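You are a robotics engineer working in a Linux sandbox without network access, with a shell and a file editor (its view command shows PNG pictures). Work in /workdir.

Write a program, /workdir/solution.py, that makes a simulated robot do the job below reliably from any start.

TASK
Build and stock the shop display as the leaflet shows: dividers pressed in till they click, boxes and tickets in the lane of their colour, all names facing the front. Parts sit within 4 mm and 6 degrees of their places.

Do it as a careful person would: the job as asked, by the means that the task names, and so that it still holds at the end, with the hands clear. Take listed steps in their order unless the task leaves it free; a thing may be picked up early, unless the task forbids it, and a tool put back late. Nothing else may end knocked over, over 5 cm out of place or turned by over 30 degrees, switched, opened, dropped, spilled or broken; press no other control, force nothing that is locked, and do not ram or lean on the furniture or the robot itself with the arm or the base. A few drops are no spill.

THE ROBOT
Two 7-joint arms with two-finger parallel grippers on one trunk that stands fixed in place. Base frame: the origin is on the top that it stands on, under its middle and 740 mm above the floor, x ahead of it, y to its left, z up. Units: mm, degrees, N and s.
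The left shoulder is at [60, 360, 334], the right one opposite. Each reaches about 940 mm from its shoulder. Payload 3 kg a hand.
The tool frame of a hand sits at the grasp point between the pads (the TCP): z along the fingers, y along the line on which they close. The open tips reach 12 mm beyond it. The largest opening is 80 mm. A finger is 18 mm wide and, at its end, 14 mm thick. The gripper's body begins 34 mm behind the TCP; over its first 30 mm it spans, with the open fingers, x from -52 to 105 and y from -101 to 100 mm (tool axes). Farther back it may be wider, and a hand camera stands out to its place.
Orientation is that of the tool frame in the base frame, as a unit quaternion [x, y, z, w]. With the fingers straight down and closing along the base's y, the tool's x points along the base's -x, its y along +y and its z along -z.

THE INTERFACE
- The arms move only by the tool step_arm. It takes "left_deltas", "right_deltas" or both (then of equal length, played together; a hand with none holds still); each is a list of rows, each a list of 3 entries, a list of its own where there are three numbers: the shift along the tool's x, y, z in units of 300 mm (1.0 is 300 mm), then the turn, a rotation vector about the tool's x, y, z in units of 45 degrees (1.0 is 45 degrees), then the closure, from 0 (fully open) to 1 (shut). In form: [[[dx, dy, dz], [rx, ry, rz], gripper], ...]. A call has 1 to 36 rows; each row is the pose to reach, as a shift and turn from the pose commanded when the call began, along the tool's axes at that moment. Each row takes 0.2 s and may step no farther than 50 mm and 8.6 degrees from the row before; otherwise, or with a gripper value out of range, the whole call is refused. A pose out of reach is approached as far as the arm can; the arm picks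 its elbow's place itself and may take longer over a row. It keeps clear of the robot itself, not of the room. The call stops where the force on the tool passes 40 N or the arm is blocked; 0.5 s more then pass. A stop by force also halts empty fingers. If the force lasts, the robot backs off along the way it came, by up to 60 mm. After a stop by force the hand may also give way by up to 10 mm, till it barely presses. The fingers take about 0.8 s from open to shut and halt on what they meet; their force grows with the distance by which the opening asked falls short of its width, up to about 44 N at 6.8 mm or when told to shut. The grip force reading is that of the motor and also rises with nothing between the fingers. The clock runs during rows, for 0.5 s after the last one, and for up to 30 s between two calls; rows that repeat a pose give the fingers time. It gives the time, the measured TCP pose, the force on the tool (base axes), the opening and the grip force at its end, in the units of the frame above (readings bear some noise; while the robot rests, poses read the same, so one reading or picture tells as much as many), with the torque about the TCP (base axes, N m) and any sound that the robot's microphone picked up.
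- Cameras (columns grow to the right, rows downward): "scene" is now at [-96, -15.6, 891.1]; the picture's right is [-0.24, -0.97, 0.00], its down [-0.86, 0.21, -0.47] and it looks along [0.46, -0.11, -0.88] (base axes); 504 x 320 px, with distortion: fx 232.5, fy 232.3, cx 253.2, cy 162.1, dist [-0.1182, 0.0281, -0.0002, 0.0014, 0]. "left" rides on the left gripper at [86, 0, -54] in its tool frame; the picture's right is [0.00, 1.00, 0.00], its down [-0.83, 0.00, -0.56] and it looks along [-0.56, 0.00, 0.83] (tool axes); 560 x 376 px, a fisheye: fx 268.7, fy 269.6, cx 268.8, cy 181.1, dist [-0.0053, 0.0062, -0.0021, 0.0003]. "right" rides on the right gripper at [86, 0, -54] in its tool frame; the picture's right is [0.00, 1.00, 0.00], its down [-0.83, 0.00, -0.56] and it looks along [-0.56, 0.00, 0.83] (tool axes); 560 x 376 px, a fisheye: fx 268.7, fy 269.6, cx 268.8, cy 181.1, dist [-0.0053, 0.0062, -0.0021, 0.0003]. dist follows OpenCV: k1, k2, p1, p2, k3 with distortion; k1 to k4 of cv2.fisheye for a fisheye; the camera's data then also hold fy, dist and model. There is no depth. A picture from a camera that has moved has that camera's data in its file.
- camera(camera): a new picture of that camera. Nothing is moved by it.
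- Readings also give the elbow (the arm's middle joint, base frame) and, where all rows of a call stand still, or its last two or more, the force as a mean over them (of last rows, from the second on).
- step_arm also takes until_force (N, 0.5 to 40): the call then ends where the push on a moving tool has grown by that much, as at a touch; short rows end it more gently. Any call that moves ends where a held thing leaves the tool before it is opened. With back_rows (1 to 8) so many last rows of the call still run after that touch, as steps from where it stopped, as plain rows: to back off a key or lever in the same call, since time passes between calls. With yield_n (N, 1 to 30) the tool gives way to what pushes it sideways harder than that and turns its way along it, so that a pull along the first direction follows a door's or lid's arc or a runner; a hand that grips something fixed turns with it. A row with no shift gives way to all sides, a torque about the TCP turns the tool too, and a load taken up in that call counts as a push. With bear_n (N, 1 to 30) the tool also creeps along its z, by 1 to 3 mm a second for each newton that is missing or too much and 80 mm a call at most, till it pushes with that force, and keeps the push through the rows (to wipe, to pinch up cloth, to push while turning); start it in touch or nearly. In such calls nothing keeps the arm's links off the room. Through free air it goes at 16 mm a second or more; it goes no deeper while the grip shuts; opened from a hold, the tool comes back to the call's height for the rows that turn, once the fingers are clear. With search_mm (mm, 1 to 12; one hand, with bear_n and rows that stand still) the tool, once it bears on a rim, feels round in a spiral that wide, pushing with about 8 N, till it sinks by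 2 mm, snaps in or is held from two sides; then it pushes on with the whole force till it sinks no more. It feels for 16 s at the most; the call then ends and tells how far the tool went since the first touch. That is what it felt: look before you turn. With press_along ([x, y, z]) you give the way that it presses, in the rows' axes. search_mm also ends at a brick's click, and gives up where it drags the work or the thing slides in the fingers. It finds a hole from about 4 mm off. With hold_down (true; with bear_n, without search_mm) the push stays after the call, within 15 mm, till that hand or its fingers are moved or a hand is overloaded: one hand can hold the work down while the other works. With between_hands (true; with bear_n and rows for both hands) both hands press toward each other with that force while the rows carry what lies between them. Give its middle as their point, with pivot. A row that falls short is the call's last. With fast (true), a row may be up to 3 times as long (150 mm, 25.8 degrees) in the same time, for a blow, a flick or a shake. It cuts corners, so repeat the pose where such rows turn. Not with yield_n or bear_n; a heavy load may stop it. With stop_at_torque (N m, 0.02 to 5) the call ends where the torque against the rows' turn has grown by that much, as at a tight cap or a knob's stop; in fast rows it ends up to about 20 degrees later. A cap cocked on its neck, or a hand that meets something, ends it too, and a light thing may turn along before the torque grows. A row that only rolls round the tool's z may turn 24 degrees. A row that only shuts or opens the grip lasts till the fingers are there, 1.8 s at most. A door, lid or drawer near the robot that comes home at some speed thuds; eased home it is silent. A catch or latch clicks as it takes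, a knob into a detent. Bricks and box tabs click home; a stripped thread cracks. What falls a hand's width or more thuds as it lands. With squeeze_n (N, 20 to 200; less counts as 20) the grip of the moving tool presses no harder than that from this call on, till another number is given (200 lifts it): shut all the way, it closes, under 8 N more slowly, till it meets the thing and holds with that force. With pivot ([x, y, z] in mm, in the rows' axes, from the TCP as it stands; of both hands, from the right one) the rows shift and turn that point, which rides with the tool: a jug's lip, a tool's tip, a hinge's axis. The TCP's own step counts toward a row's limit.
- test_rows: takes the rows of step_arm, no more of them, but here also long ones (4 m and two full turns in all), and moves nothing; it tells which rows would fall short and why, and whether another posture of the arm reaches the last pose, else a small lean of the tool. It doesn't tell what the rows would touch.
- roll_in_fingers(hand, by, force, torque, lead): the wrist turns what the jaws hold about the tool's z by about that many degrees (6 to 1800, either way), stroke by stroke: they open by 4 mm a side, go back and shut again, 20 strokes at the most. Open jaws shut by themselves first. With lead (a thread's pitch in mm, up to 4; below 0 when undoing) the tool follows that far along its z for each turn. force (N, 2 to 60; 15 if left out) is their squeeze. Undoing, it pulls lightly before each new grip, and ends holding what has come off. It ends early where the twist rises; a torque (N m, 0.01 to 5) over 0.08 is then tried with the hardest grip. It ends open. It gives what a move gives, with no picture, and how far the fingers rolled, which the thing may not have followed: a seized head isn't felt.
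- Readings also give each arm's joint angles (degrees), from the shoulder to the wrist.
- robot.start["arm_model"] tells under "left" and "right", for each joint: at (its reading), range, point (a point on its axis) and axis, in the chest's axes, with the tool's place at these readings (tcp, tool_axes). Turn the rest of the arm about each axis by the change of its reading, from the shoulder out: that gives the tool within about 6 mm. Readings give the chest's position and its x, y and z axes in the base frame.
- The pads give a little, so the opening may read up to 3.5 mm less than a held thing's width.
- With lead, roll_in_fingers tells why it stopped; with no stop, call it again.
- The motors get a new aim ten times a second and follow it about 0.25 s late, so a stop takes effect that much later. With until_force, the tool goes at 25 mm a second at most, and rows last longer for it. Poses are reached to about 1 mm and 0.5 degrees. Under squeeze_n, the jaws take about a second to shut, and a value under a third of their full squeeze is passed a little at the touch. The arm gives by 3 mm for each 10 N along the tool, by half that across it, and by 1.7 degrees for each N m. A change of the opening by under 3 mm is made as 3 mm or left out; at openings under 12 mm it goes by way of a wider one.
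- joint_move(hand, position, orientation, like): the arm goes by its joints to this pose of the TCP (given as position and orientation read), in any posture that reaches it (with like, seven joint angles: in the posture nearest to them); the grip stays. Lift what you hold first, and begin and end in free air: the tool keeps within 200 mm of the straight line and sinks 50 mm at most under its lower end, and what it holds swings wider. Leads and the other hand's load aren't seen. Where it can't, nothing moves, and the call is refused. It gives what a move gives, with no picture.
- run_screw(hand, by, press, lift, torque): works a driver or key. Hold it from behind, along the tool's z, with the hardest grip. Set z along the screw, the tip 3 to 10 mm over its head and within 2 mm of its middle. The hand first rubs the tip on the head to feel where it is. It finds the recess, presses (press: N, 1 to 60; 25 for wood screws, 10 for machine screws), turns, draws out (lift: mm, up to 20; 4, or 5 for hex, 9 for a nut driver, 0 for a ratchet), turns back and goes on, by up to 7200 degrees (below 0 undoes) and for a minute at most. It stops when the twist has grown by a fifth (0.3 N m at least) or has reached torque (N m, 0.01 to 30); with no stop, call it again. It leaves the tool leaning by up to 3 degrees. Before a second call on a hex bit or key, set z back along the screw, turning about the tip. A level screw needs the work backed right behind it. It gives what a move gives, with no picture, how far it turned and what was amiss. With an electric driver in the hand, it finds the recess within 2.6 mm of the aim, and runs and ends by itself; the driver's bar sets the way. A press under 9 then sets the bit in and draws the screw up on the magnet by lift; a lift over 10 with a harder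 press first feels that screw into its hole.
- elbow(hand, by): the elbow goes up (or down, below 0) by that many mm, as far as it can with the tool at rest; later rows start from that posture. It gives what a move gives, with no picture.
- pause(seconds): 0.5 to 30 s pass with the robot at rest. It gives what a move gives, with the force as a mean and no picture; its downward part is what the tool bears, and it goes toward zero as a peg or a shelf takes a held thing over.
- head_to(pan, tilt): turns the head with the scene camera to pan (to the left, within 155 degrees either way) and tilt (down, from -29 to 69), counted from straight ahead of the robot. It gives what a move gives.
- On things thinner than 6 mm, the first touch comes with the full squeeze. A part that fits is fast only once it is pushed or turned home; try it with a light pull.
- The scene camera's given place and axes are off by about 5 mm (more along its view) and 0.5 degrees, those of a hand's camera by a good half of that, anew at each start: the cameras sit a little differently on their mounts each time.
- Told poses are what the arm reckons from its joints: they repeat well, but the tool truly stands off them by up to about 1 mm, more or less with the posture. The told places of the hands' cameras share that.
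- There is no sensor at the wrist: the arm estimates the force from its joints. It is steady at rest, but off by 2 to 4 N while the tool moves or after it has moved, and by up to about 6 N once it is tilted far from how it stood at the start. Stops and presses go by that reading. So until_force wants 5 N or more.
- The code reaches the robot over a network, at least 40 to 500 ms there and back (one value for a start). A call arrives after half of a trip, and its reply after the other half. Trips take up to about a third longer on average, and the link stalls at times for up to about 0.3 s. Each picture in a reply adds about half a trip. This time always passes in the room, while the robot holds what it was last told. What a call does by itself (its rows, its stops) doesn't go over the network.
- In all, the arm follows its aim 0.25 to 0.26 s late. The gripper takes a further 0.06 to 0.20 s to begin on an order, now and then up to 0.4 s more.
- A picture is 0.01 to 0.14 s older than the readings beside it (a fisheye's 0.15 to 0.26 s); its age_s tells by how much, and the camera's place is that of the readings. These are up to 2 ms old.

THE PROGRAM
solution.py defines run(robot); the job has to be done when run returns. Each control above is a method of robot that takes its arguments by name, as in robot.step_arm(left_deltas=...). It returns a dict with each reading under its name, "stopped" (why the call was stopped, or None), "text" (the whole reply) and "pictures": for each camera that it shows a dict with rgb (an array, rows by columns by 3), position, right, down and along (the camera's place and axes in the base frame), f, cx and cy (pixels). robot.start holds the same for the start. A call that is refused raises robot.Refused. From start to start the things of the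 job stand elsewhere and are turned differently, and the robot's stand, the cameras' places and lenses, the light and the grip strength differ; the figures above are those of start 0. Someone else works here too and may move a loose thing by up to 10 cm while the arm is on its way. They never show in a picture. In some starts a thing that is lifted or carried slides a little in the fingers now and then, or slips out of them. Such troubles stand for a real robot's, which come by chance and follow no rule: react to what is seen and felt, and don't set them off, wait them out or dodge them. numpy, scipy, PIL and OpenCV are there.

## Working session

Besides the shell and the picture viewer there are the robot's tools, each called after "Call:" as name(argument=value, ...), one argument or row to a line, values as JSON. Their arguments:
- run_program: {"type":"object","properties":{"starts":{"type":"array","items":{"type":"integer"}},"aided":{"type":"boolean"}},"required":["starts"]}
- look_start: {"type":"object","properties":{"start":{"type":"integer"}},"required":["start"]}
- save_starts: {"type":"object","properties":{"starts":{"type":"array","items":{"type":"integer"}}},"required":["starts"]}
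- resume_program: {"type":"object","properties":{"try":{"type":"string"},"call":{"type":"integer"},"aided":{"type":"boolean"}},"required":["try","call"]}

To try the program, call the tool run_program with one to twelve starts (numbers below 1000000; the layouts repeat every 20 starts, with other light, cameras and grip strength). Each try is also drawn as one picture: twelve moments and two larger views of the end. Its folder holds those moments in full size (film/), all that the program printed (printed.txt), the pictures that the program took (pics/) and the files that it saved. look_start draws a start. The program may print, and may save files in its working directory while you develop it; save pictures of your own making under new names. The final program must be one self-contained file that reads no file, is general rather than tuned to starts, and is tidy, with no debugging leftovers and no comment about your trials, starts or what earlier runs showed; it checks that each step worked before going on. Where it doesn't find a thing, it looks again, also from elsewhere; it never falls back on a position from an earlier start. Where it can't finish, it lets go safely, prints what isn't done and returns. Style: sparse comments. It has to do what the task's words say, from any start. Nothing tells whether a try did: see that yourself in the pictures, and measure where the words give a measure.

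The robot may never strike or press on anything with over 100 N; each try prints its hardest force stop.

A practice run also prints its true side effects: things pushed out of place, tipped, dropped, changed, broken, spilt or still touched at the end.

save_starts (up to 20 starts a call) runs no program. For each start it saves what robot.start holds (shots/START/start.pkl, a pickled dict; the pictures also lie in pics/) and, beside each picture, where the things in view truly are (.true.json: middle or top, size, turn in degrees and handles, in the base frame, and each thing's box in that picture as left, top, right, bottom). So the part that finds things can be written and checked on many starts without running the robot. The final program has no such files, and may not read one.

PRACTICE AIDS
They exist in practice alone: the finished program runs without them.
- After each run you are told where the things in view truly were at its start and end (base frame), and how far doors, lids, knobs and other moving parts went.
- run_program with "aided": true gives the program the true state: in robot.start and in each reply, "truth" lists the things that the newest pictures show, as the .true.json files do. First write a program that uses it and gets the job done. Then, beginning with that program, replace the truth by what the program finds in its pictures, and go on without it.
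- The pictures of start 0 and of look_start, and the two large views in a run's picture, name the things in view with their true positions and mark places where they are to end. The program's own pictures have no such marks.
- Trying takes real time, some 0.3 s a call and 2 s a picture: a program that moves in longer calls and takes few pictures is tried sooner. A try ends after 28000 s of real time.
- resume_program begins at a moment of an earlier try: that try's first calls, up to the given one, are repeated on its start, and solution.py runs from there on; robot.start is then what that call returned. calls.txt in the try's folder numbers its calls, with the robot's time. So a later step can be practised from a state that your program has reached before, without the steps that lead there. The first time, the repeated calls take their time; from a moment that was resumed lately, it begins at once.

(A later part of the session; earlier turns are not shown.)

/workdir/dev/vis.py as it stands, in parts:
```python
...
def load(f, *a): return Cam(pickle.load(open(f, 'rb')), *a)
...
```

View /tmp/m1.png

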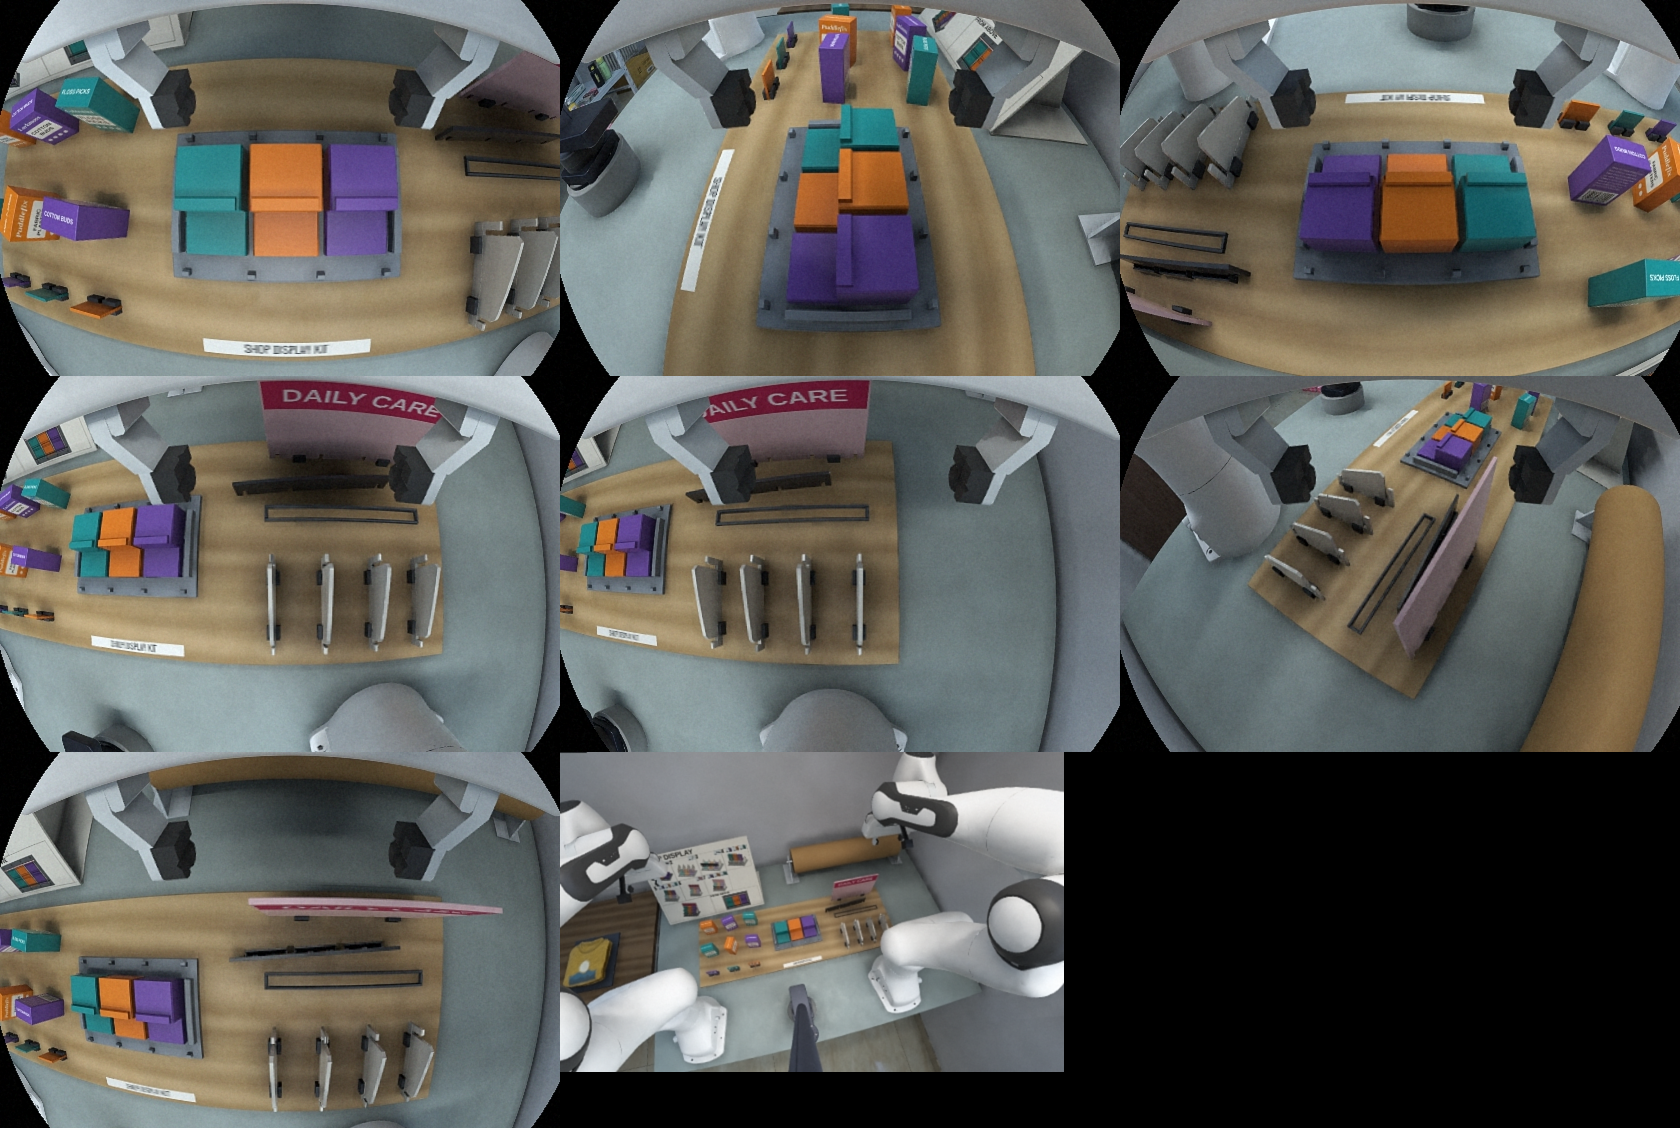

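View /tmp/m2.png

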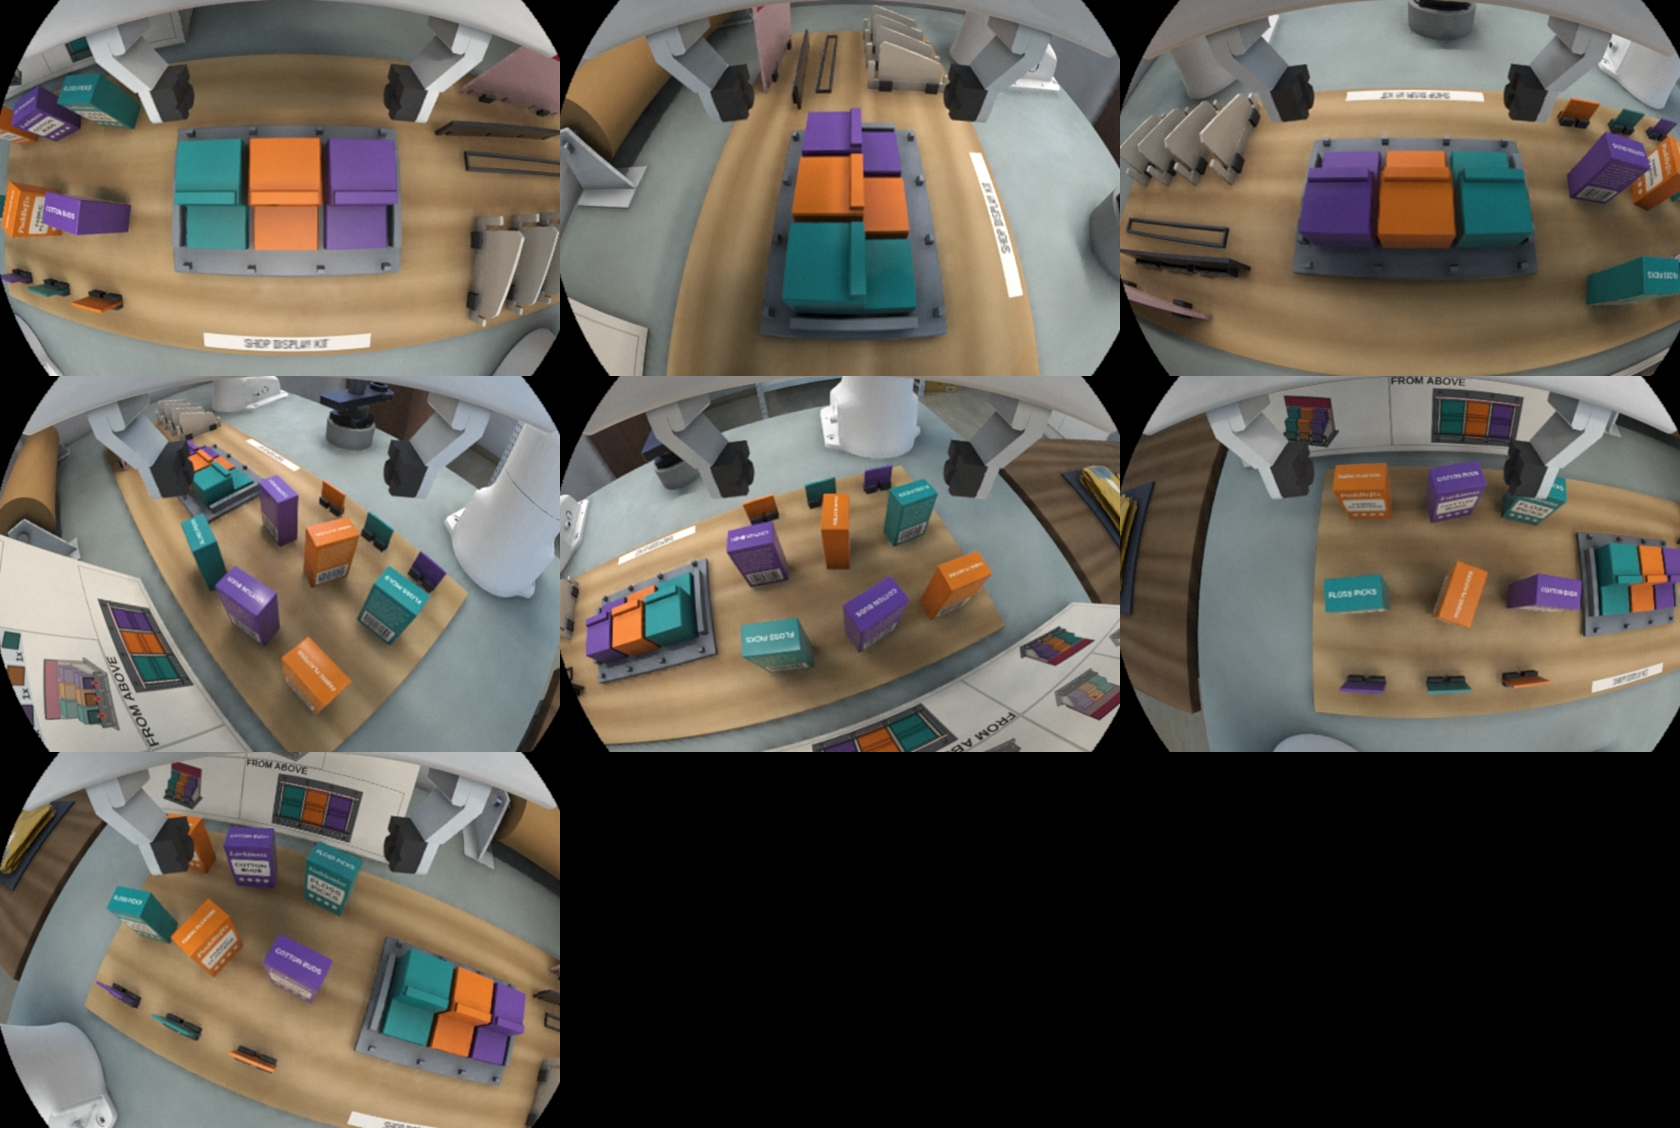

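Call:
run_program(
  starts=[1,3,4,7,11,16],
  aided=true,
)

```text
start 1: the program ran to its end; ended at 66 s after 39 calls; force stops 0; side effects: none; picture: runs/009_start1/film.png
truly, at the start (base frame, mm): front rail middle [324.0, -368.0, 26.0], turned 103.0 degrees; back panel middle [410.0, -260.0, 85.0], turned -90.0 degrees; teal floss box middle [288.0, 350.0, 45.0], turned -84.0 degrees; teal floss box middle [388.0, 180.0, 45.0], turned -100.0 degrees; teal price ticket middle [203.0, 270.0, 28.0], turned -90.0 degrees; orange plaster box middle [288.0, 265.0, 45.0], turned -20.0 degrees; orange plaster box middle [388.0, 350.0, 45.0], turned -90.0 degrees; orange price ticket middle [203.0, 190.0, 28.0], turned -90.0 degrees; purple cotton bud box middle [288.0, 180.0, 45.0], turned -98.0 degrees; purple cotton bud box middle [388.0, 265.0, 45.0], turned -76.0 degrees; purple price ticket middle [203.0, 350.0, 28.0], turned -90.0 degrees; lane divider middle [233.0, -175.0, 42.0], turned -90.0 degrees; lane divider middle [233.0, -231.0, 42.0], turned -90.0 degrees; lane divider middle [233.0, -287.0, 42.0], turned -90.0 degrees; lane divider middle [233.0, -343.0, 42.0], turned -90.0 degrees; display leaflet middle [570.0, 303.0, 133.0], turned -91.0 degrees
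truly, at the end (base frame, mm): front rail middle [324.0, -368.0, 26.0], turned 103.0 degrees; back panel middle [410.0, -260.0, 85.0], turned -90.0 degrees; teal floss box middle [288.0, 350.0, 45.0], turned -84.0 degrees; teal floss box middle [388.0, 180.0, 45.0], turned -100.0 degrees; teal price ticket middle [203.0, 270.0, 28.0], turned -90.0 degrees; orange plaster box middle [288.0, 265.0, 45.0], turned -20.0 degrees; orange plaster box middle [388.0, 350.0, 45.0], turned -90.0 degrees; orange price ticket middle [203.0, 190.0, 28.0], turned -90.0 degrees; purple cotton bud box middle [288.0, 180.0, 45.0], turned -98.0 degrees; purple cotton bud box middle [388.0, 265.0, 45.0], turned -76.0 degrees; purple price ticket middle [203.0, 350.0, 28.0], turned -90.0 degrees; lane divider middle [233.0, -175.0, 42.0], turned -90.0 degrees; lane divider middle [233.0, -231.0, 42.0], turned -90.0 degrees; lane divider middle [233.0, -287.0, 42.0], turned -90.0 degrees; lane divider middle [233.0, -343.0, 42.0], turned -90.0 degrees; display leaflet middle [570.0, 303.0, 133.0], turned -91.0 degrees

start 3: the program ran to its end; ended at 69 s after 39 calls; force stops 0; side effects: none; picture: runs/009_start3/film.png
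truly, at the start (base frame, mm): front rail middle [399.0, -146.0, 26.0], turned 93.0 degrees; back panel middle [411.0, -360.0, 85.0], turned -90.0 degrees; teal floss box middle [288.0, 250.0, 45.0], turned -84.0 degrees; teal floss box middle [388.0, 80.0, 45.0], turned -100.0 degrees; teal price ticket middle [203.0, 170.0, 28.0], turned -90.0 degrees; orange plaster box middle [288.0, 165.0, 45.0], turned -20.0 degrees; orange plaster box middle [388.0, 250.0, 45.0], turned -90.0 degrees; orange price ticket middle [203.0, 90.0, 28.0], turned -90.0 degrees; purple cotton bud box middle [288.0, 80.0, 45.0], turned -98.0 degrees; purple cotton bud box middle [408.0, 177.0, 45.0], turned 172.0 degrees; purple price ticket middle [203.0, 250.0, 28.0], turned -90.0 degrees; lane divider middle [233.0, -275.0, 42.0], turned -90.0 degrees; lane divider middle [233.0, -331.0, 42.0], turned -90.0 degrees; lane divider middle [233.0, -387.0, 42.0], turned -90.0 degrees; lane divider middle [233.0, -443.0, 42.0], turned -90.0 degrees; display leaflet middle [562.0, 253.0, 133.0], turned -89.0 degrees
truly, at the end (base frame, mm): front rail middle [399.0, -146.0, 26.0], turned 93.0 degrees; back panel middle [411.0, -360.0, 85.0], turned -90.0 degrees; teal floss box middle [288.0, 250.0, 45.0], turned -84.0 degrees; teal floss box middle [388.0, 80.0, 45.0], turned -100.0 degrees; teal price ticket middle [203.0, 170.0, 28.0], turned -90.0 degrees; orange plaster box middle [288.0, 165.0, 45.0], turned -20.0 degrees; orange plaster box middle [388.0, 250.0, 45.0], turned -90.0 degrees; orange price ticket middle [203.0, 90.0, 28.0], turned -90.0 degrees; purple cotton bud box middle [288.0, 80.0, 45.0], turned -98.0 degrees; purple cotton bud box middle [408.0, 177.0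, 45.0], turned 172.0 degrees; purple price ticket middle [203.0, 250.0, 28.0], turned -90.0 degrees; lane divider middle [233.0, -275.0, 42.0], turned -90.0 degrees; lane divider middle [233.0, -331.0, 42.0], turned -90.0 degrees; lane divider middle [233.0, -387.0, 42.0], turned -90.0 degrees; lane divider middle [233.0, -443.0, 42.0], turned -90.0 degrees; display leaflet middle [562.0, 253.0, 133.0], turned -89.0 degrees

start 4: the program ran to its end; ended at 70 s after 39 calls; force stops 0; side effects: none; picture: runs/009_start4/film.png
truly, at the start (base frame, mm): front rail middle [434.0, -260.0, 26.0], turned -96.0 degrees; back panel middle [460.0, -260.0, 85.0], turned -90.0 degrees; teal floss box middle [338.0, 350.0, 45.0], turned -84.0 degrees; teal floss box middle [438.0, 180.0, 45.0], turned -100.0 degrees; teal price ticket middle [253.0, 270.0, 28.0], turned -90.0 degrees; orange plaster box middle [338.0, 265.0, 45.0], turned -20.0 degrees; orange plaster box middle [455.0, 331.0, 45.0], turned 96.0 degrees; orange price ticket middle [253.0, 190.0, 28.0], turned -90.0 degrees; purple cotton bud box middle [338.0, 180.0, 45.0], turned -98.0 degrees; purple cotton bud box middle [438.0, 265.0, 45.0], turned -76.0 degrees; purple price ticket middle [253.0, 350.0, 28.0], turned -90.0 degrees; lane divider middle [283.0, -175.0, 42.0], turned -90.0 degrees; lane divider middle [283.0, -231.0, 42.0], turned -90.0 degrees; lane divider middle [283.0, -287.0, 42.0], turned -90.0 degrees; lane divider middle [283.0, -343.0, 42.0], turned -90.0 degrees; display leaflet middle [623.0, 340.0, 133.0], turned -90.0 degrees
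truly, at the end (base frame, mm): front rail middle [434.0, -260.0, 26.0], turned -96.0 degrees; back panel middle [460.0, -260.0, 85.0], turned -90.0 degrees; teal floss box middle [338.0, 350.0, 45.0], turned -84.0 degrees; teal floss box middle [438.0, 180.0, 45.0], turned -100.0 degrees; teal price ticket middle [253.0, 270.0, 28.0], turned -90.0 degrees; orange plaster box middle [338.0, 265.0, 45.0], turned -20.0 degrees; orange plaster box middle [455.0, 331.0, 45.0], turned 96.0 degrees; orange price ticket middle [253.0, 190.0, 28.0], turned -90.0 degrees; purple cotton bud box middle [338.0, 180.0, 45.0], turned -98.0 degrees; purple cotton bud box middle [438.0, 265.0, 45.0], turned -76.0 degrees; purple price ticket middle [253.0, 350.0, 28.0], turned -90.0 degrees; lane divider middle [283.0, -175.0, 42.0], turned -90.0 degrees; lane divider middle [283.0, -231.0, 42.0], turned -90.0 degrees; lane divider middle [283.0, -287.0, 42.0], turned -90.0 degrees; lane divider middle [283.0, -343.0, 42.0], turned -90.0 degrees; display leaflet middle [623.0, 340.0, 133.0], turned -90.0 degrees

start 7: the program ran to its end; ended at 70 s after 39 calls; force stops 0; side effects: none; picture: runs/009_start7/film.png
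truly, at the start (base frame, mm): front rail middle [340.0, -410.0, 26.0], turned -90.0 degrees; back panel middle [410.0, -410.0, 85.0], turned -90.0 degrees; teal floss box middle [288.0, 200.0, 45.0], turned -84.0 degrees; teal floss box middle [388.0, 30.0, 45.0], turned -100.0 degrees; teal price ticket middle [203.0, 120.0, 28.0], turned -90.0 degrees; orange plaster box middle [288.0, 115.0, 45.0], turned -20.0 degrees; orange plaster box middle [394.0, 216.0, 45.0], turned -131.0 degrees; orange price ticket middle [203.0, 40.0, 28.0], turned -90.0 degrees; purple cotton bud box middle [288.0, 30.0, 45.0], turned -98.0 degrees; purple cotton bud box middle [388.0, 115.0, 45.0], turned -76.0 degrees; purple price ticket middle [203.0, 200.0, 28.0], turned -90.0 degrees; lane divider middle [233.0, -325.0, 42.0], turned -90.0 degrees; lane divider middle [233.0, -381.0, 42.0], turned -90.0 degrees; lane divider middle [233.0, -437.0, 42.0], turned -90.0 degrees; lane divider middle [233.0, -493.0, 42.0], turned -90.0 degrees; display leaflet middle [566.0, 143.0, 133.0], turned -88.0 degrees
truly, at the end (base frame, mm): front rail middle [340.0, -410.0, 26.0], turned -90.0 degrees; back panel middle [410.0, -410.0, 85.0], turned -90.0 degrees; teal floss box middle [288.0, 200.0, 45.0], turned -84.0 degrees; teal floss box middle [388.0, 30.0, 45.0], turned -100.0 degrees; teal price ticket middle [203.0, 120.0, 28.0], turned -90.0 degrees; orange plaster box middle [288.0, 115.0, 45.0], turned -20.0 degrees; orange plaster box middle [394.0, 216.0, 45.0], turned -131.0 degrees; orange price ticket middle [203.0, 40.0, 28.0], turned -90.0 degrees; purple cotton bud box middle [288.0, 30.0, 45.0], turned -98.0 degrees; purple cotton bud box middle [388.0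, 115.0, 45.0], turned -76.0 degrees; purple price ticket middle [203.0, 200.0, 28.0], turned -90.0 degrees; lane divider middle [233.0, -325.0, 42.0], turned -90.0 degrees; lane divider middle [233.0, -381.0, 42.0], turned -90.0 degrees; lane divider middle [233.0, -437.0, 42.0], turned -90.0 degrees; lane divider middle [233.0, -493.0, 42.0], turned -90.0 degrees; display leaflet middle [566.0, 143.0, 133.0], turned -88.0 degrees

start 11: the program ran to its end; ended at 69 s after 39 calls; force stops 0; side effects: none; picture: runs/009_start11/film.png
truly, at the start (base frame, mm): front rail middle [337.0, -267.0, 26.0], turned -173.0 degrees; back panel middle [461.0, -410.0, 85.0], turned -90.0 degrees; teal floss box middle [338.0, 200.0, 45.0], turned -84.0 degrees; teal floss box middle [438.0, 30.0, 45.0], turned -100.0 degrees; teal price ticket middle [253.0, 120.0, 28.0], turned -90.0 degrees; orange plaster box middle [338.0, 115.0, 45.0], turned -20.0 degrees; orange plaster box middle [425.0, 217.0, 45.0], turned -169.0 degrees; orange price ticket middle [253.0, 40.0, 28.0], turned -90.0 degrees; purple cotton bud box middle [351.0, 51.0, 45.0], turned -80.0 degrees; purple cotton bud box middle [438.0, 115.0, 45.0], turned -76.0 degrees; purple price ticket middle [253.0, 200.0, 28.0], turned -90.0 degrees; lane divider middle [283.0, -325.0, 42.0], turned -90.0 degrees; lane divider middle [283.0, -381.0, 42.0], turned -90.0 degrees; lane divider middle [283.0, -437.0, 42.0], turned -90.0 degrees; lane divider middle [283.0, -493.0, 42.0], turned -90.0 degrees; display leaflet middle [617.0, 183.0, 133.0], turned -91.0 degrees
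truly, at the end (base frame, mm): front rail middle [337.0, -267.0, 26.0], turned -173.0 degrees; back panel middle [461.0, -410.0, 85.0], turned -90.0 degrees; teal floss box middle [338.0, 200.0, 45.0], turned -84.0 degrees; teal floss box middle [438.0, 30.0, 45.0], turned -100.0 degrees; teal price ticket middle [253.0, 120.0, 28.0], turned -90.0 degrees; orange plaster box middle [338.0, 115.0, 45.0], turned -20.0 degrees; orange plaster box middle [425.0, 217.0, 45.0], turned -169.0 degrees; orange price ticket middle [253.0, 40.0, 28.0], turned -90.0 degrees; purple cotton bud box middle [351.0, 51.0, 45.0], turned -80.0 degrees; purple cotton bud box middle [438.0, 115.0, 45.0], turned -76.0 degrees; purple price ticket middle [253.0, 200.0, 28.0], turned -90.0 degrees; lane divider middle [283.0, -325.0, 42.0], turned -90.0 degrees; lane divider middle [283.0, -381.0, 42.0], turned -90.0 degrees; lane divider middle [283.0, -437.0, 42.0], turned -90.0 degrees; lane divider middle [283.0, -493.0, 42.0], turned -90.0 degrees; display leaflet middle [617.0, 183.0, 133.0], turned -91.0 degrees

start 16: the program ran to its end; ended at 70 s after 39 calls; force stops 0; side effects: none; picture: runs/009_start16/film.png
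truly, at the start (base frame, mm): front rail middle [367.0, -290.0, 26.0], turned -95.0 degrees; back panel middle [461.0, -310.0, 85.0], turned -90.0 degrees; teal floss box middle [338.0, 300.0, 45.0], turned -84.0 degrees; teal floss box middle [447.0, 138.0, 45.0], turned -51.0 degrees; teal price ticket middle [253.0, 220.0, 28.0], turned -90.0 degrees; orange plaster box middle [338.0, 215.0, 45.0], turned -20.0 degrees; orange plaster box middle [457.0, 284.0, 45.0], turned -128.0 degrees; orange price ticket middle [253.0, 140.0, 28.0], turned -90.0 degrees; purple cotton bud box middle [338.0, 130.0, 45.0], turned -98.0 degrees; purple cotton bud box middle [438.0, 215.0, 45.0], turned -76.0 degrees; purple price ticket middle [253.0, 300.0, 28.0], turned -90.0 degrees; lane divider middle [283.0, -225.0, 42.0], turned -90.0 degrees; lane divider middle [283.0, -281.0, 42.0], turned -90.0 degrees; lane divider middle [283.0, -337.0, 42.0], turned -90.0 degrees; lane divider middle [283.0, -393.0, 42.0], turned -90.0 degrees; display leaflet middle [621.0, 268.0, 133.0], turned -91.0 degrees
truly, at the end (base frame, mm): front rail middle [367.0, -290.0, 26.0], turned -95.0 degrees; back panel middle [461.0, -310.0, 85.0], turned -90.0 degrees; teal floss box middle [338.0, 300.0, 45.0], turned -84.0 degrees; teal floss box middle [447.0, 138.0, 45.0], turned -51.0 degrees; teal price ticket middle [253.0, 220.0, 28.0], turned -90.0 degrees; orange plaster box middle [338.0, 215.0, 45.0], turned -20.0 degrees; orange plaster box middle [457.0, 284.0, 45.0], turned -128.0 degrees; orange price ticket middle [253.0, 140.0, 28.0], turned -90.0 degrees; purple cotton bud box middle [338.0, 130.0, 45.0], turned -98.0 degrees; purple cotton bud box middle [438.0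, 215.0, 45.0], turned -76.0 degrees; purple price ticket middle [253.0, 300.0, 28.0], turned -90.0 degrees; lane divider middle [283.0, -225.0, 42.0], turned -90.0 degrees; lane divider middle [283.0, -281.0, 42.0], turned -90.0 degrees; lane divider middle [283.0, -337.0, 42.0], turned -90.0 degrees; lane divider middle [283.0, -393.0, 42.0], turned -90.0 degrees; display leaflet middle [621.0, 268.0, 133.0], turned -91.0 degrees
```

```bash
cd /workdir && cat dev/vis.py dev/geo.py; cat runs/008_start0/pics/006_right.json; python - <<'E'
import pickle
L=pickle.load(open('runs/008_start0/log.pkl','rb'))
print(L[0][2].keys())
print(L[0][2]['truth'][:3])
for n,k,r in L[1:8]:
    print(n, len(r.get('truth',[])), r['text'][:600].replace('\n',' | '))
E
```

```text
import numpy as np, cv2, pickle
from scipy.spatial.transform import Rotation as Rot
class Cam:
    def __init__(s, p, dt=(0,0,0), dr=(0,0,0)):
        s.p = p; s.rgb = p['rgb']
        R = np.array([p['right'], p['down'], p['along']], float).T
        u,_,v = np.linalg.svd(R); R = u@v
        s.c = np.array(p['position'], float) + R @ np.array(dt,float)
        s.R = R @ Rot.from_rotvec(np.array(dr,float), degrees=True).as_matrix()
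        s.f = np.array([p['f'], p['fy']]); s.o = np.array([p['cx'], p['cy']]); s.k = p['dist']; s.fish = p['model'] == 'fisheye'
    def proj(s, X):
        Y = (np.asarray(X, float) - s.c) @ s.R; k = s.k
        if s.fish:
            r = np.hypot(Y[..., 0], Y[..., 1]) + 1e-9; t = np.arctan2(r, Y[..., 2]); t2 = t * t
            d = t * (1 + t2 * (k[0] + t2 * (k[1] + t2 * (k[2] + t2 * k[3]))))
            return Y[..., :2] * (d / r)[..., None] * s.f + s.o
        x, y = Y[..., 0] / Y[..., 2], Y[..., 1] / Y[..., 2]; r2 = x * x + y * y
        g = 1 + r2 * (k[0] + r2 * (k[1] + r2 * k[4]))
        return np.stack([x * g + 2 * k[2] * x * y + k[3] * (r2 + 2 * x * x), y * g + k[2] * (r2 + 2 * y * y) + 2 * k[3] * x * y], -1) * s.f + s.o
    def ray(s, uv):
        m = (np.asarray(uv, float) - s.o) / s.f; k = s.k
        d = np.linalg.norm(m, axis=-1) + 1e-9; t = d.copy()
        for _ in range(6):
            t2 = t * t; t = d / (1 + t2 * (k[0] + t2 * (k[1] + t2 * (k[2] + t2 * k[3]))))
        return np.concatenate([m * (np.sin(t) / d)[..., None], np.cos(t)[..., None]], -1) @ s.R.T
def load(f, *a): return Cam(pickle.load(open(f, 'rb')), *a)
def ortho(cam, o, u, v, ur, vr, sc=6, grid=10, gamma=1.0):
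    a = np.arange(ur[0], ur[1], 1 / sc); b = np.arange(vr[1], vr[0], -1 / sc)
    X = np.array(o,float) + a[None, :, None] * np.array(u) + b[:, None, None] * np.array(v)
    m = cam.proj(X).astype(np.float32)
    im = cv2.remap(cam.rgb, m[..., 0], m[..., 1], cv2.INTER_CUBIC)
    im = (255*(im/255.)**gamma).astype(np.uint8)
    for x in range(int(np.ceil(ur[0] / grid)) * grid, int(ur[1]), grid):
        px = int(round((x - ur[0]) * sc)); cv2.putText(im, str(x), (px + 2, 12), 0, 0.4, (255, 255, 0))
        for y in range(int(np.ceil(vr[0] / grid)) * grid, int(vr[1]), grid):
            py = int(round((vr[1] - y) * sc)); cv2.drawMarker(im, (px, py), (0, 255, 0), cv2.MARKER_CROSS, 7)
    for y in range(int(np.ceil(vr[0] / grid)) * grid, int(vr[1]), grid):
        cv2.putText(im, str(y), (0, int((vr[1] - y) * sc) - 2), 0, 0.4, (255, 255, 0))
    return im
def save(name, ims, cols=1):
    h = max(i.shape[0] for i in ims); w = max(i.shape[1] for i in ims)
    W = np.zeros((h * ((len(ims) + cols - 1) // cols), w * cols, 3), np.uint8)
    for k, i in enumerate(ims): W[h * (k // cols):h * (k // cols) + i.shape[0], w * (k % cols):w * (k % cols) + i.shape[1]] = i
    cv2.imwrite(name, W[..., ::-1])
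def tri(cams, uvs):
    A = np.zeros((3, 3)); b = np.zeros(3)
    for c, uv in zip(cams, uvs):
        d = c.ray(np.array(uv,float)); M = np.eye(3) - np.outer(d, d); A += M; b += M @ c.c
    return np.linalg.solve(A, b)
from vis import *
from scipy.ndimage import map_coordinates
def prism(poly, y0, y1):
    "convex xz polygon (ccw) extruded in y"
    p = np.array(poly, float); n = len(p)
    V = np.r_[np.c_[p[:, 0], np.full(n, y0), p[:, 1]], np.c_[p[:, 0], np.full(n, y1), p[:, 1]]]
    E = [(i, (i + 1) % n) for i in range(n)] + [(n + i, n + (i + 1) % n) for i in range(n)] + [(i, n + i) for i in range(n)]
    d = np.roll(p, -1, 0) - p; N = np.c_[d[:, 1], np.zeros(n), -d[:, 0]]; N /= np.linalg.norm(N, axis=1)[:, None]
    N = np.r_[N, [[0, -1, 0], [0, 1, 0]]]; D = np.r_[(N[:n] * V[:n]).sum(1), -y0, y1]
    return dict(V=V, E=np.array(E), N=N, D=D)
def box(x0, x1, y0, y1, z0, z1):
    return prism([(x0, z0), (x1, z0), (x1, z1), (x0, z1)], min(y0,y1), max(y0,y1))
def place(S, R, t):
    return [dict(V=s['V'] @ R.T + t, E=s['E'], N=s['N'] @ R.T, D=s['D'] + (s['N'] @ R.T) @ t) for s in S]
def hidden(S, c, X, eps=0.3):
    d = X - c; L = np.linalg.norm(d, axis=1); h = np.zeros(len(X), bool)
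    for s in S:
        den = d @ s['N'].T; num = s['D'] - 0.05 - s['N'] @ c
        with np.errstate(all='ignore'): t = num / den
        t0 = np.where(den < 0, t, -np.inf).max(1); t1 = np.where(den >= 0, t, np.inf).min(1)
        h |= (t0 < t1) & (t0 < 1 - eps / L) & (t1 > 0)
    return h
def samples(S, step=2.):
    I = []; off = 0
    for s in S:
        for a, b in s['E']:
            L = np.linalg.norm(s['V'][a] - s['V'][b]); n = max(1, int(L / step))
            I += [(off + a, off + b, (k + .5) / n) for k in range(n)]
        off += len(s['V'])
    I = np.array(I); return I[:, 0].astype(int), I[:, 1].astype(int), I[:, 2]
def points(S, sm):
    V = np.concatenate([s['V'] for s in S]); a, b, t = sm
    return V[a] + (V[b] - V[a]) * t[:, None], V[b] - V[a]
def fingers(cam, w=80):
    p, R = cam.p['tcp']
    S = [box(-11, 11, s * (w / 2 - 2), s * (w / 2 + 17), -20, 13) for s in (1, -1)] + [box(-12, 12, s * (w / 2 + 3), s * (w / 2 + 30), -40, -8) for s in (1, -1)] + [box(-33, 33, -105, 105, -100, -34)]
    return place(S, R, p)
def measure(cam, X, T, rad):
    uv = cam.proj(X); t = cam.proj(X + T / np.linalg.norm(T, axis=1)[:, None]) - uv
    t /= np.linalg.norm(t, axis=1)[:, None] + 1e-9; n = np.c_[-t[:, 1], t[:, 0]]
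    if not hasattr(cam, 'sm'): cam.sm = cv2.GaussianBlur(cam.rgb.astype(np.float32), (0, 0), 0.7)
    k = np.arange(-rad - 1, rad + 1.01, 0.5)
    prof = 0
    for o in (-1.5, 0, 1.5):
        g = (uv[:, None] + k[None, :, None] * n[:, None] + o * t[:, None]).astype(np.float32)
        prof = prof + cv2.remap(cam.sm, g[..., 0], g[..., 1], cv2.INTER_CUBIC) / 3
    G = np.linalg.norm(prof[:, 2:] - prof[:, :-2], axis=2); k = k[1:-1]
    pk = (G[:, 1:-1] >= G[:, 2:]) & (G[:, 1:-1] > G[:, :-2])
    sc = np.where(pk, G[:, 1:-1] * np.exp(-0.5 * (k[1:-1] / (0.6 * rad)) ** 2), 0)
    j = sc.argmax(1) + 1; r = np.arange(len(j)); a, b, c = G[r, j - 1], G[r, j], G[r, j + 1]
    d = k[j] + 0.25 * (a - c) / (a - 2 * b + c - 1e-9)
    ok = (sc.max(1) > 0) & (b > 4) & (uv[:, 0] > 8) & (uv[:, 0] < 552) & (uv[:, 1] > 8) & (uv[:, 1] < 368) & (np.linalg.norm(uv - cam.o, axis=1) < 280)
    return uv + d[:, None] * n, n, ok, b
def overlay(cam, S, occ=(), sc=3, gamma=1., pad=15):
    X, T = points(S, samples(S, 1.)); uv = cam.proj(X[~hidden(list(S) + list(occ), cam.c, X)])
    im = cv2.resize((255 * (cam.rgb / 255.) ** gamma).astype(np.uint8), None, fx=sc, fy=sc, interpolation=cv2.INTER_CUBIC)
    q = np.round((uv + .5) * sc - .5).astype(int); q = q[(q[:, 0] >= 0) & (q[:, 1] >= 0) & (q[:, 0] < im.shape[1]) & (q[:, 1] < im.shape[0])]
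    im[q[:, 1], q[:, 0]] = (255, 255, 0)
    lo = np.maximum(q.min(0) - pad * sc, 0); hi = q.max(0) + pad * sc
    return np.ascontiguousarray(im[lo[1]:hi[1], lo[0]:hi[0]][::-1, ::-1])
def fitgeo(model, g0, pics, cal0=None, calsd=(3,)*3+(.4,)*3, occ=(), rads=(8, 6, 4, 3, 2, 2, 2), gsd=1.5, vsd=(.3, .05), w=80):
    keys = list(g0); ng = len(keys); nv = len(pics)
    x0 = np.r_[[g0[k] for k in keys], np.zeros(6) if cal0 is None else cal0, np.zeros(6 * nv)]; x = x0.copy()
    sd = np.r_[[gsd] * ng, calsd, ([vsd[0]] * 3 + [vsd[1]] * 3) * nv]
    M = lambda x: model(dict(zip(keys, x[:ng])))
    def cam(x, i):
        c = x[ng:ng + 6] + x[ng + 6 + 6 * i:ng + 12 + 6 * i]; return Cam(pics[i], c[:3], c[3:])
    sm = samples(M(x))
    for it, rad in enumerate(rads):
        S = M(x); X, T = points(S, sm); obs = []
        for i in range(nv):
            c = cam(x, i); m, n, ok, b = measure(c, X, T, rad)
            ok &= ~hidden(S + list(occ) + fingers(c, w), c.c, X); obs.append((ok, m[ok], n[ok], np.minimum(b[ok] / 20, 1)))
        def res(x):
            X, _ = points(M(x), sm)
            return np.concatenate([((cam(x, i).proj(X[o[0]]) - o[1]) * o[2]).sum(1) for i, o in enumerate(obs)])
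        r = res(x); J = np.array([(res(x + 1e-2 * e) - r) / 1e-2 for e in np.eye(len(x))]).T; dx = np.zeros(len(x))
        sdi = sd.copy()
        if it < 2: sdi[:ng] *= 0.05
        for _ in range(8):
            e = r + J @ dx; W = np.concatenate([o[3] for o in obs]) / (1 + (e / (0.25 * rad)) ** 2) ** 2
            H = J.T @ (J * W[:, None]) + np.diag(1 / sdi ** 2)
            dx = -np.linalg.solve(H, J.T @ (W * r) + (x - x0) / sdi ** 2)
        x = x + dx
    s = np.sqrt(np.diag(np.linalg.inv(H)))
    print('n', len(e), 'med', np.median(np.abs(e)).round(2), 'cal', x[ng:ng + 6].round(2))
    print(', '.join(f'{k}={v:.2f}({u:.2f})' for k, v, u in zip(keys, x, s)))
    print('view', np.abs(x[ng + 6:].reshape(-1, 6)).max(0).round(2))
    return M(x), [cam(x, i) for i in range(nv)], x[ng:ng + 6]
{"position": [288.2, -44.9, 232.9], "right": [-0.0015, 1.0, 0.0003], "down": [0.9957, 0.0015, 0.093], "along": [0.093, 0.0005, -0.9957], "f": 268.7, "cx": 268.8, "cy": 181.1, "fy": 269.6, "dist": [-0.0053, 0.0062, -0.0021, 0.0003], "model": "fisheye", "age_s": 0.188}dict_keys(['stopped', 'text', 'time', 'left_position', 'left_orientation', 'left_contact_force', 'left_moment', 'left_grip_width', 'left_grasp_force', 'left_joint angles', 'left_elbow', 'right_position', 'right_orientation', 'right_contact_force', 'right_moment', 'right_grip_width', 'right_grasp_force', 'right_joint angles', 'right_elbow', 'chest position', 'chest axes', 'head pan, tilt', 'truth', 'pictures', 'arm_model'])
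[{'name': 'front rail', 'centre': [374.0, -271.0, 26.0], 'size': [182.0, 11.0, 34.0], 'yaw': 94.0, 'tilt': 0, 'foot_top_z': [9.0, 43.0]}, {'name': 'back panel', 'centre': [410.0, -310.0, 85.0], 'size': [182.0, 4.0, 152.0], 'yaw': -90.0, 'tilt': 4, 'foot_top_z': [9.0, 161.0]}, {'name': 'teal floss box', 'centre': [288.0, 300.0, 45.0], 'size': [46.0, 26.0, 72.0], 'yaw': -84.0, 'tilt': 0, 'foot_top_z': [9.0, 81.0]}]
step_arm 16 time: 2.0 | left_position: [420.2, 400.1, 329.7] | left_orientation: [0.0, 1.0, 0.0, 0.0] | left_contact_force: [-1.7, 0.7, 0.3] | left_moment: [-0.2, -0.27, 0.07] | left_grip_width: 79.9 | left_grasp_force: 0.0 | left_joint angles: [-10.1, -33.2, 3.5, 151.1, 2.2, 62.1, -8.3] | left_elbow: [-42.0, 336.9, 644.0] | right_position: [600.4, -210.3, 303.3] | right_orientation: [0.0, 1.0, 0.0, -0.001] | right_contact_force: [0.2, 0.2, -0.5] | right_moment: [-0.03, 0.03, -0.01] | right_grip_width: 79.9 | right_grasp_force: 0.0 | right_joint angles: [10.5, 3.8, 5.1, 118.1, -0.4, 58.1, 15.8] | right_elbow: [160.0, -333.9, 644.2] | left
step_arm 16 time: 4.5 | left_position: [420.1, 400.1, 329.7] | left_orientation: [0.0, 1.0, 0.0, 0.0] | left_contact_force: [-1.8, 1.0, 0.1] | left_moment: [-0.17, -0.28, 0.03] | left_grip_width: 79.9 | left_grasp_force: 0.1 | left_joint angles: [-10.2, -33.2, 3.5, 151.1, 2.2, 62.1, -8.2] | left_elbow: [-42.0, 337.0, 642.9] | right_position: [419.7, -399.7, 330.2] | right_orientation: [0.0, 1.0, 0.0, 0.0] | right_contact_force: [1.5, -1.1, -0.2] | right_moment: [-0.01, 0.25, 0.05] | right_grip_width: 79.9 | right_grasp_force: 0.0 | right_joint angles: [0.7, -33.4, -6.5, 151.0, -4.0, 62.3, -2.9] | right_elbow: [-44.8, -371.0, 642.9] | righ
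camera 16 taken
step_arm 16 time: 7.6 | left_position: [420.1, 400.0, 329.7] | left_orientation: [0.0, 1.0, 0.0, 0.0] | left_contact_force: [-1.7, 1.0, 0.0] | left_moment: [-0.19, -0.28, 0.03] | left_grip_width: 79.9 | left_grasp_force: 0.1 | left_joint angles: [-10.1, -33.2, 3.6, 151.1, 2.2, 62.1, -8.2] | left_elbow: [-42.0, 337.0, 642.9] | right_position: [365.6, -104.2, 268.8] | right_orientation: [0.0, 1.0, 0.0, -0.001] | right_contact_force: [1.7, -0.6, -1.8] | right_moment: [0.0, 0.19, 0.07] | right_grip_width: 79.9 | right_grasp_force: 0.2 | right_joint angles: [18.0, -22.7, 22.0, 150.8, 10.7, 51.0, 31.6] | right_elbow: [2.0, -347.0, 654.9] | righ
step_arm 16 time: 9.4 | left_position: [420.1, 400.1, 329.7] | left_orientation: [0.0, 1.0, 0.0, 0.0] | left_contact_force: [-1.8, 1.3, 0.2] | left_moment: [-0.32, -0.27, 0.05] | left_grip_width: 79.9 | left_grasp_force: 0.1 | left_joint angles: [-10.1, -33.2, 3.5, 151.1, 2.2, 62.1, -8.2] | left_elbow: [-42.0, 337.0, 642.9] | right_position: [336.8, -44.2, 143.5] | right_orientation: [-0.001, 0.968, 0.0, -0.25] | right_contact_force: [1.2, -1.1, -0.4] | right_moment: [0.08, 0.28, 0.08] | right_grip_width: 79.9 | right_grasp_force: 0.0 | right_joint angles: [19.3, 9.4, 22.6, 137.2, 18.3, 57.5, 29.1] | right_elbow: [168.9, -288.0, 632.9] | 
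camera 16 taken
step_arm 16 time: 13.2 | left_position: [420.1, 400.0, 329.7] | left_orientation: [0.0, 1.0, 0.0, 0.0] | left_contact_force: [-1.8, 1.2, 0.2] | left_moment: [-0.31, -0.27, 0.05] | left_grip_width: 79.9 | left_grasp_force: 0.0 | left_joint angles: [-10.1, -33.2, 3.5, 151.1, 2.2, 62.1, -8.2] | left_elbow: [-42.0, 337.0, 642.9] | right_position: [305.7, -72.4, 144.1] | right_orientation: [0.708, -0.706, -0.006, -0.003] | right_contact_force: [1.4, 0.1, -1.8] | right_moment: [-0.1, 0.27, 0.03] | right_grip_width: 79.9 | right_grasp_force: 0.2 | right_joint angles: [23.8, -7.7, 27.4, 160.3, 9.3, 26.3, -47.4] | right_elbow: [72.9, -313.1, 656
```

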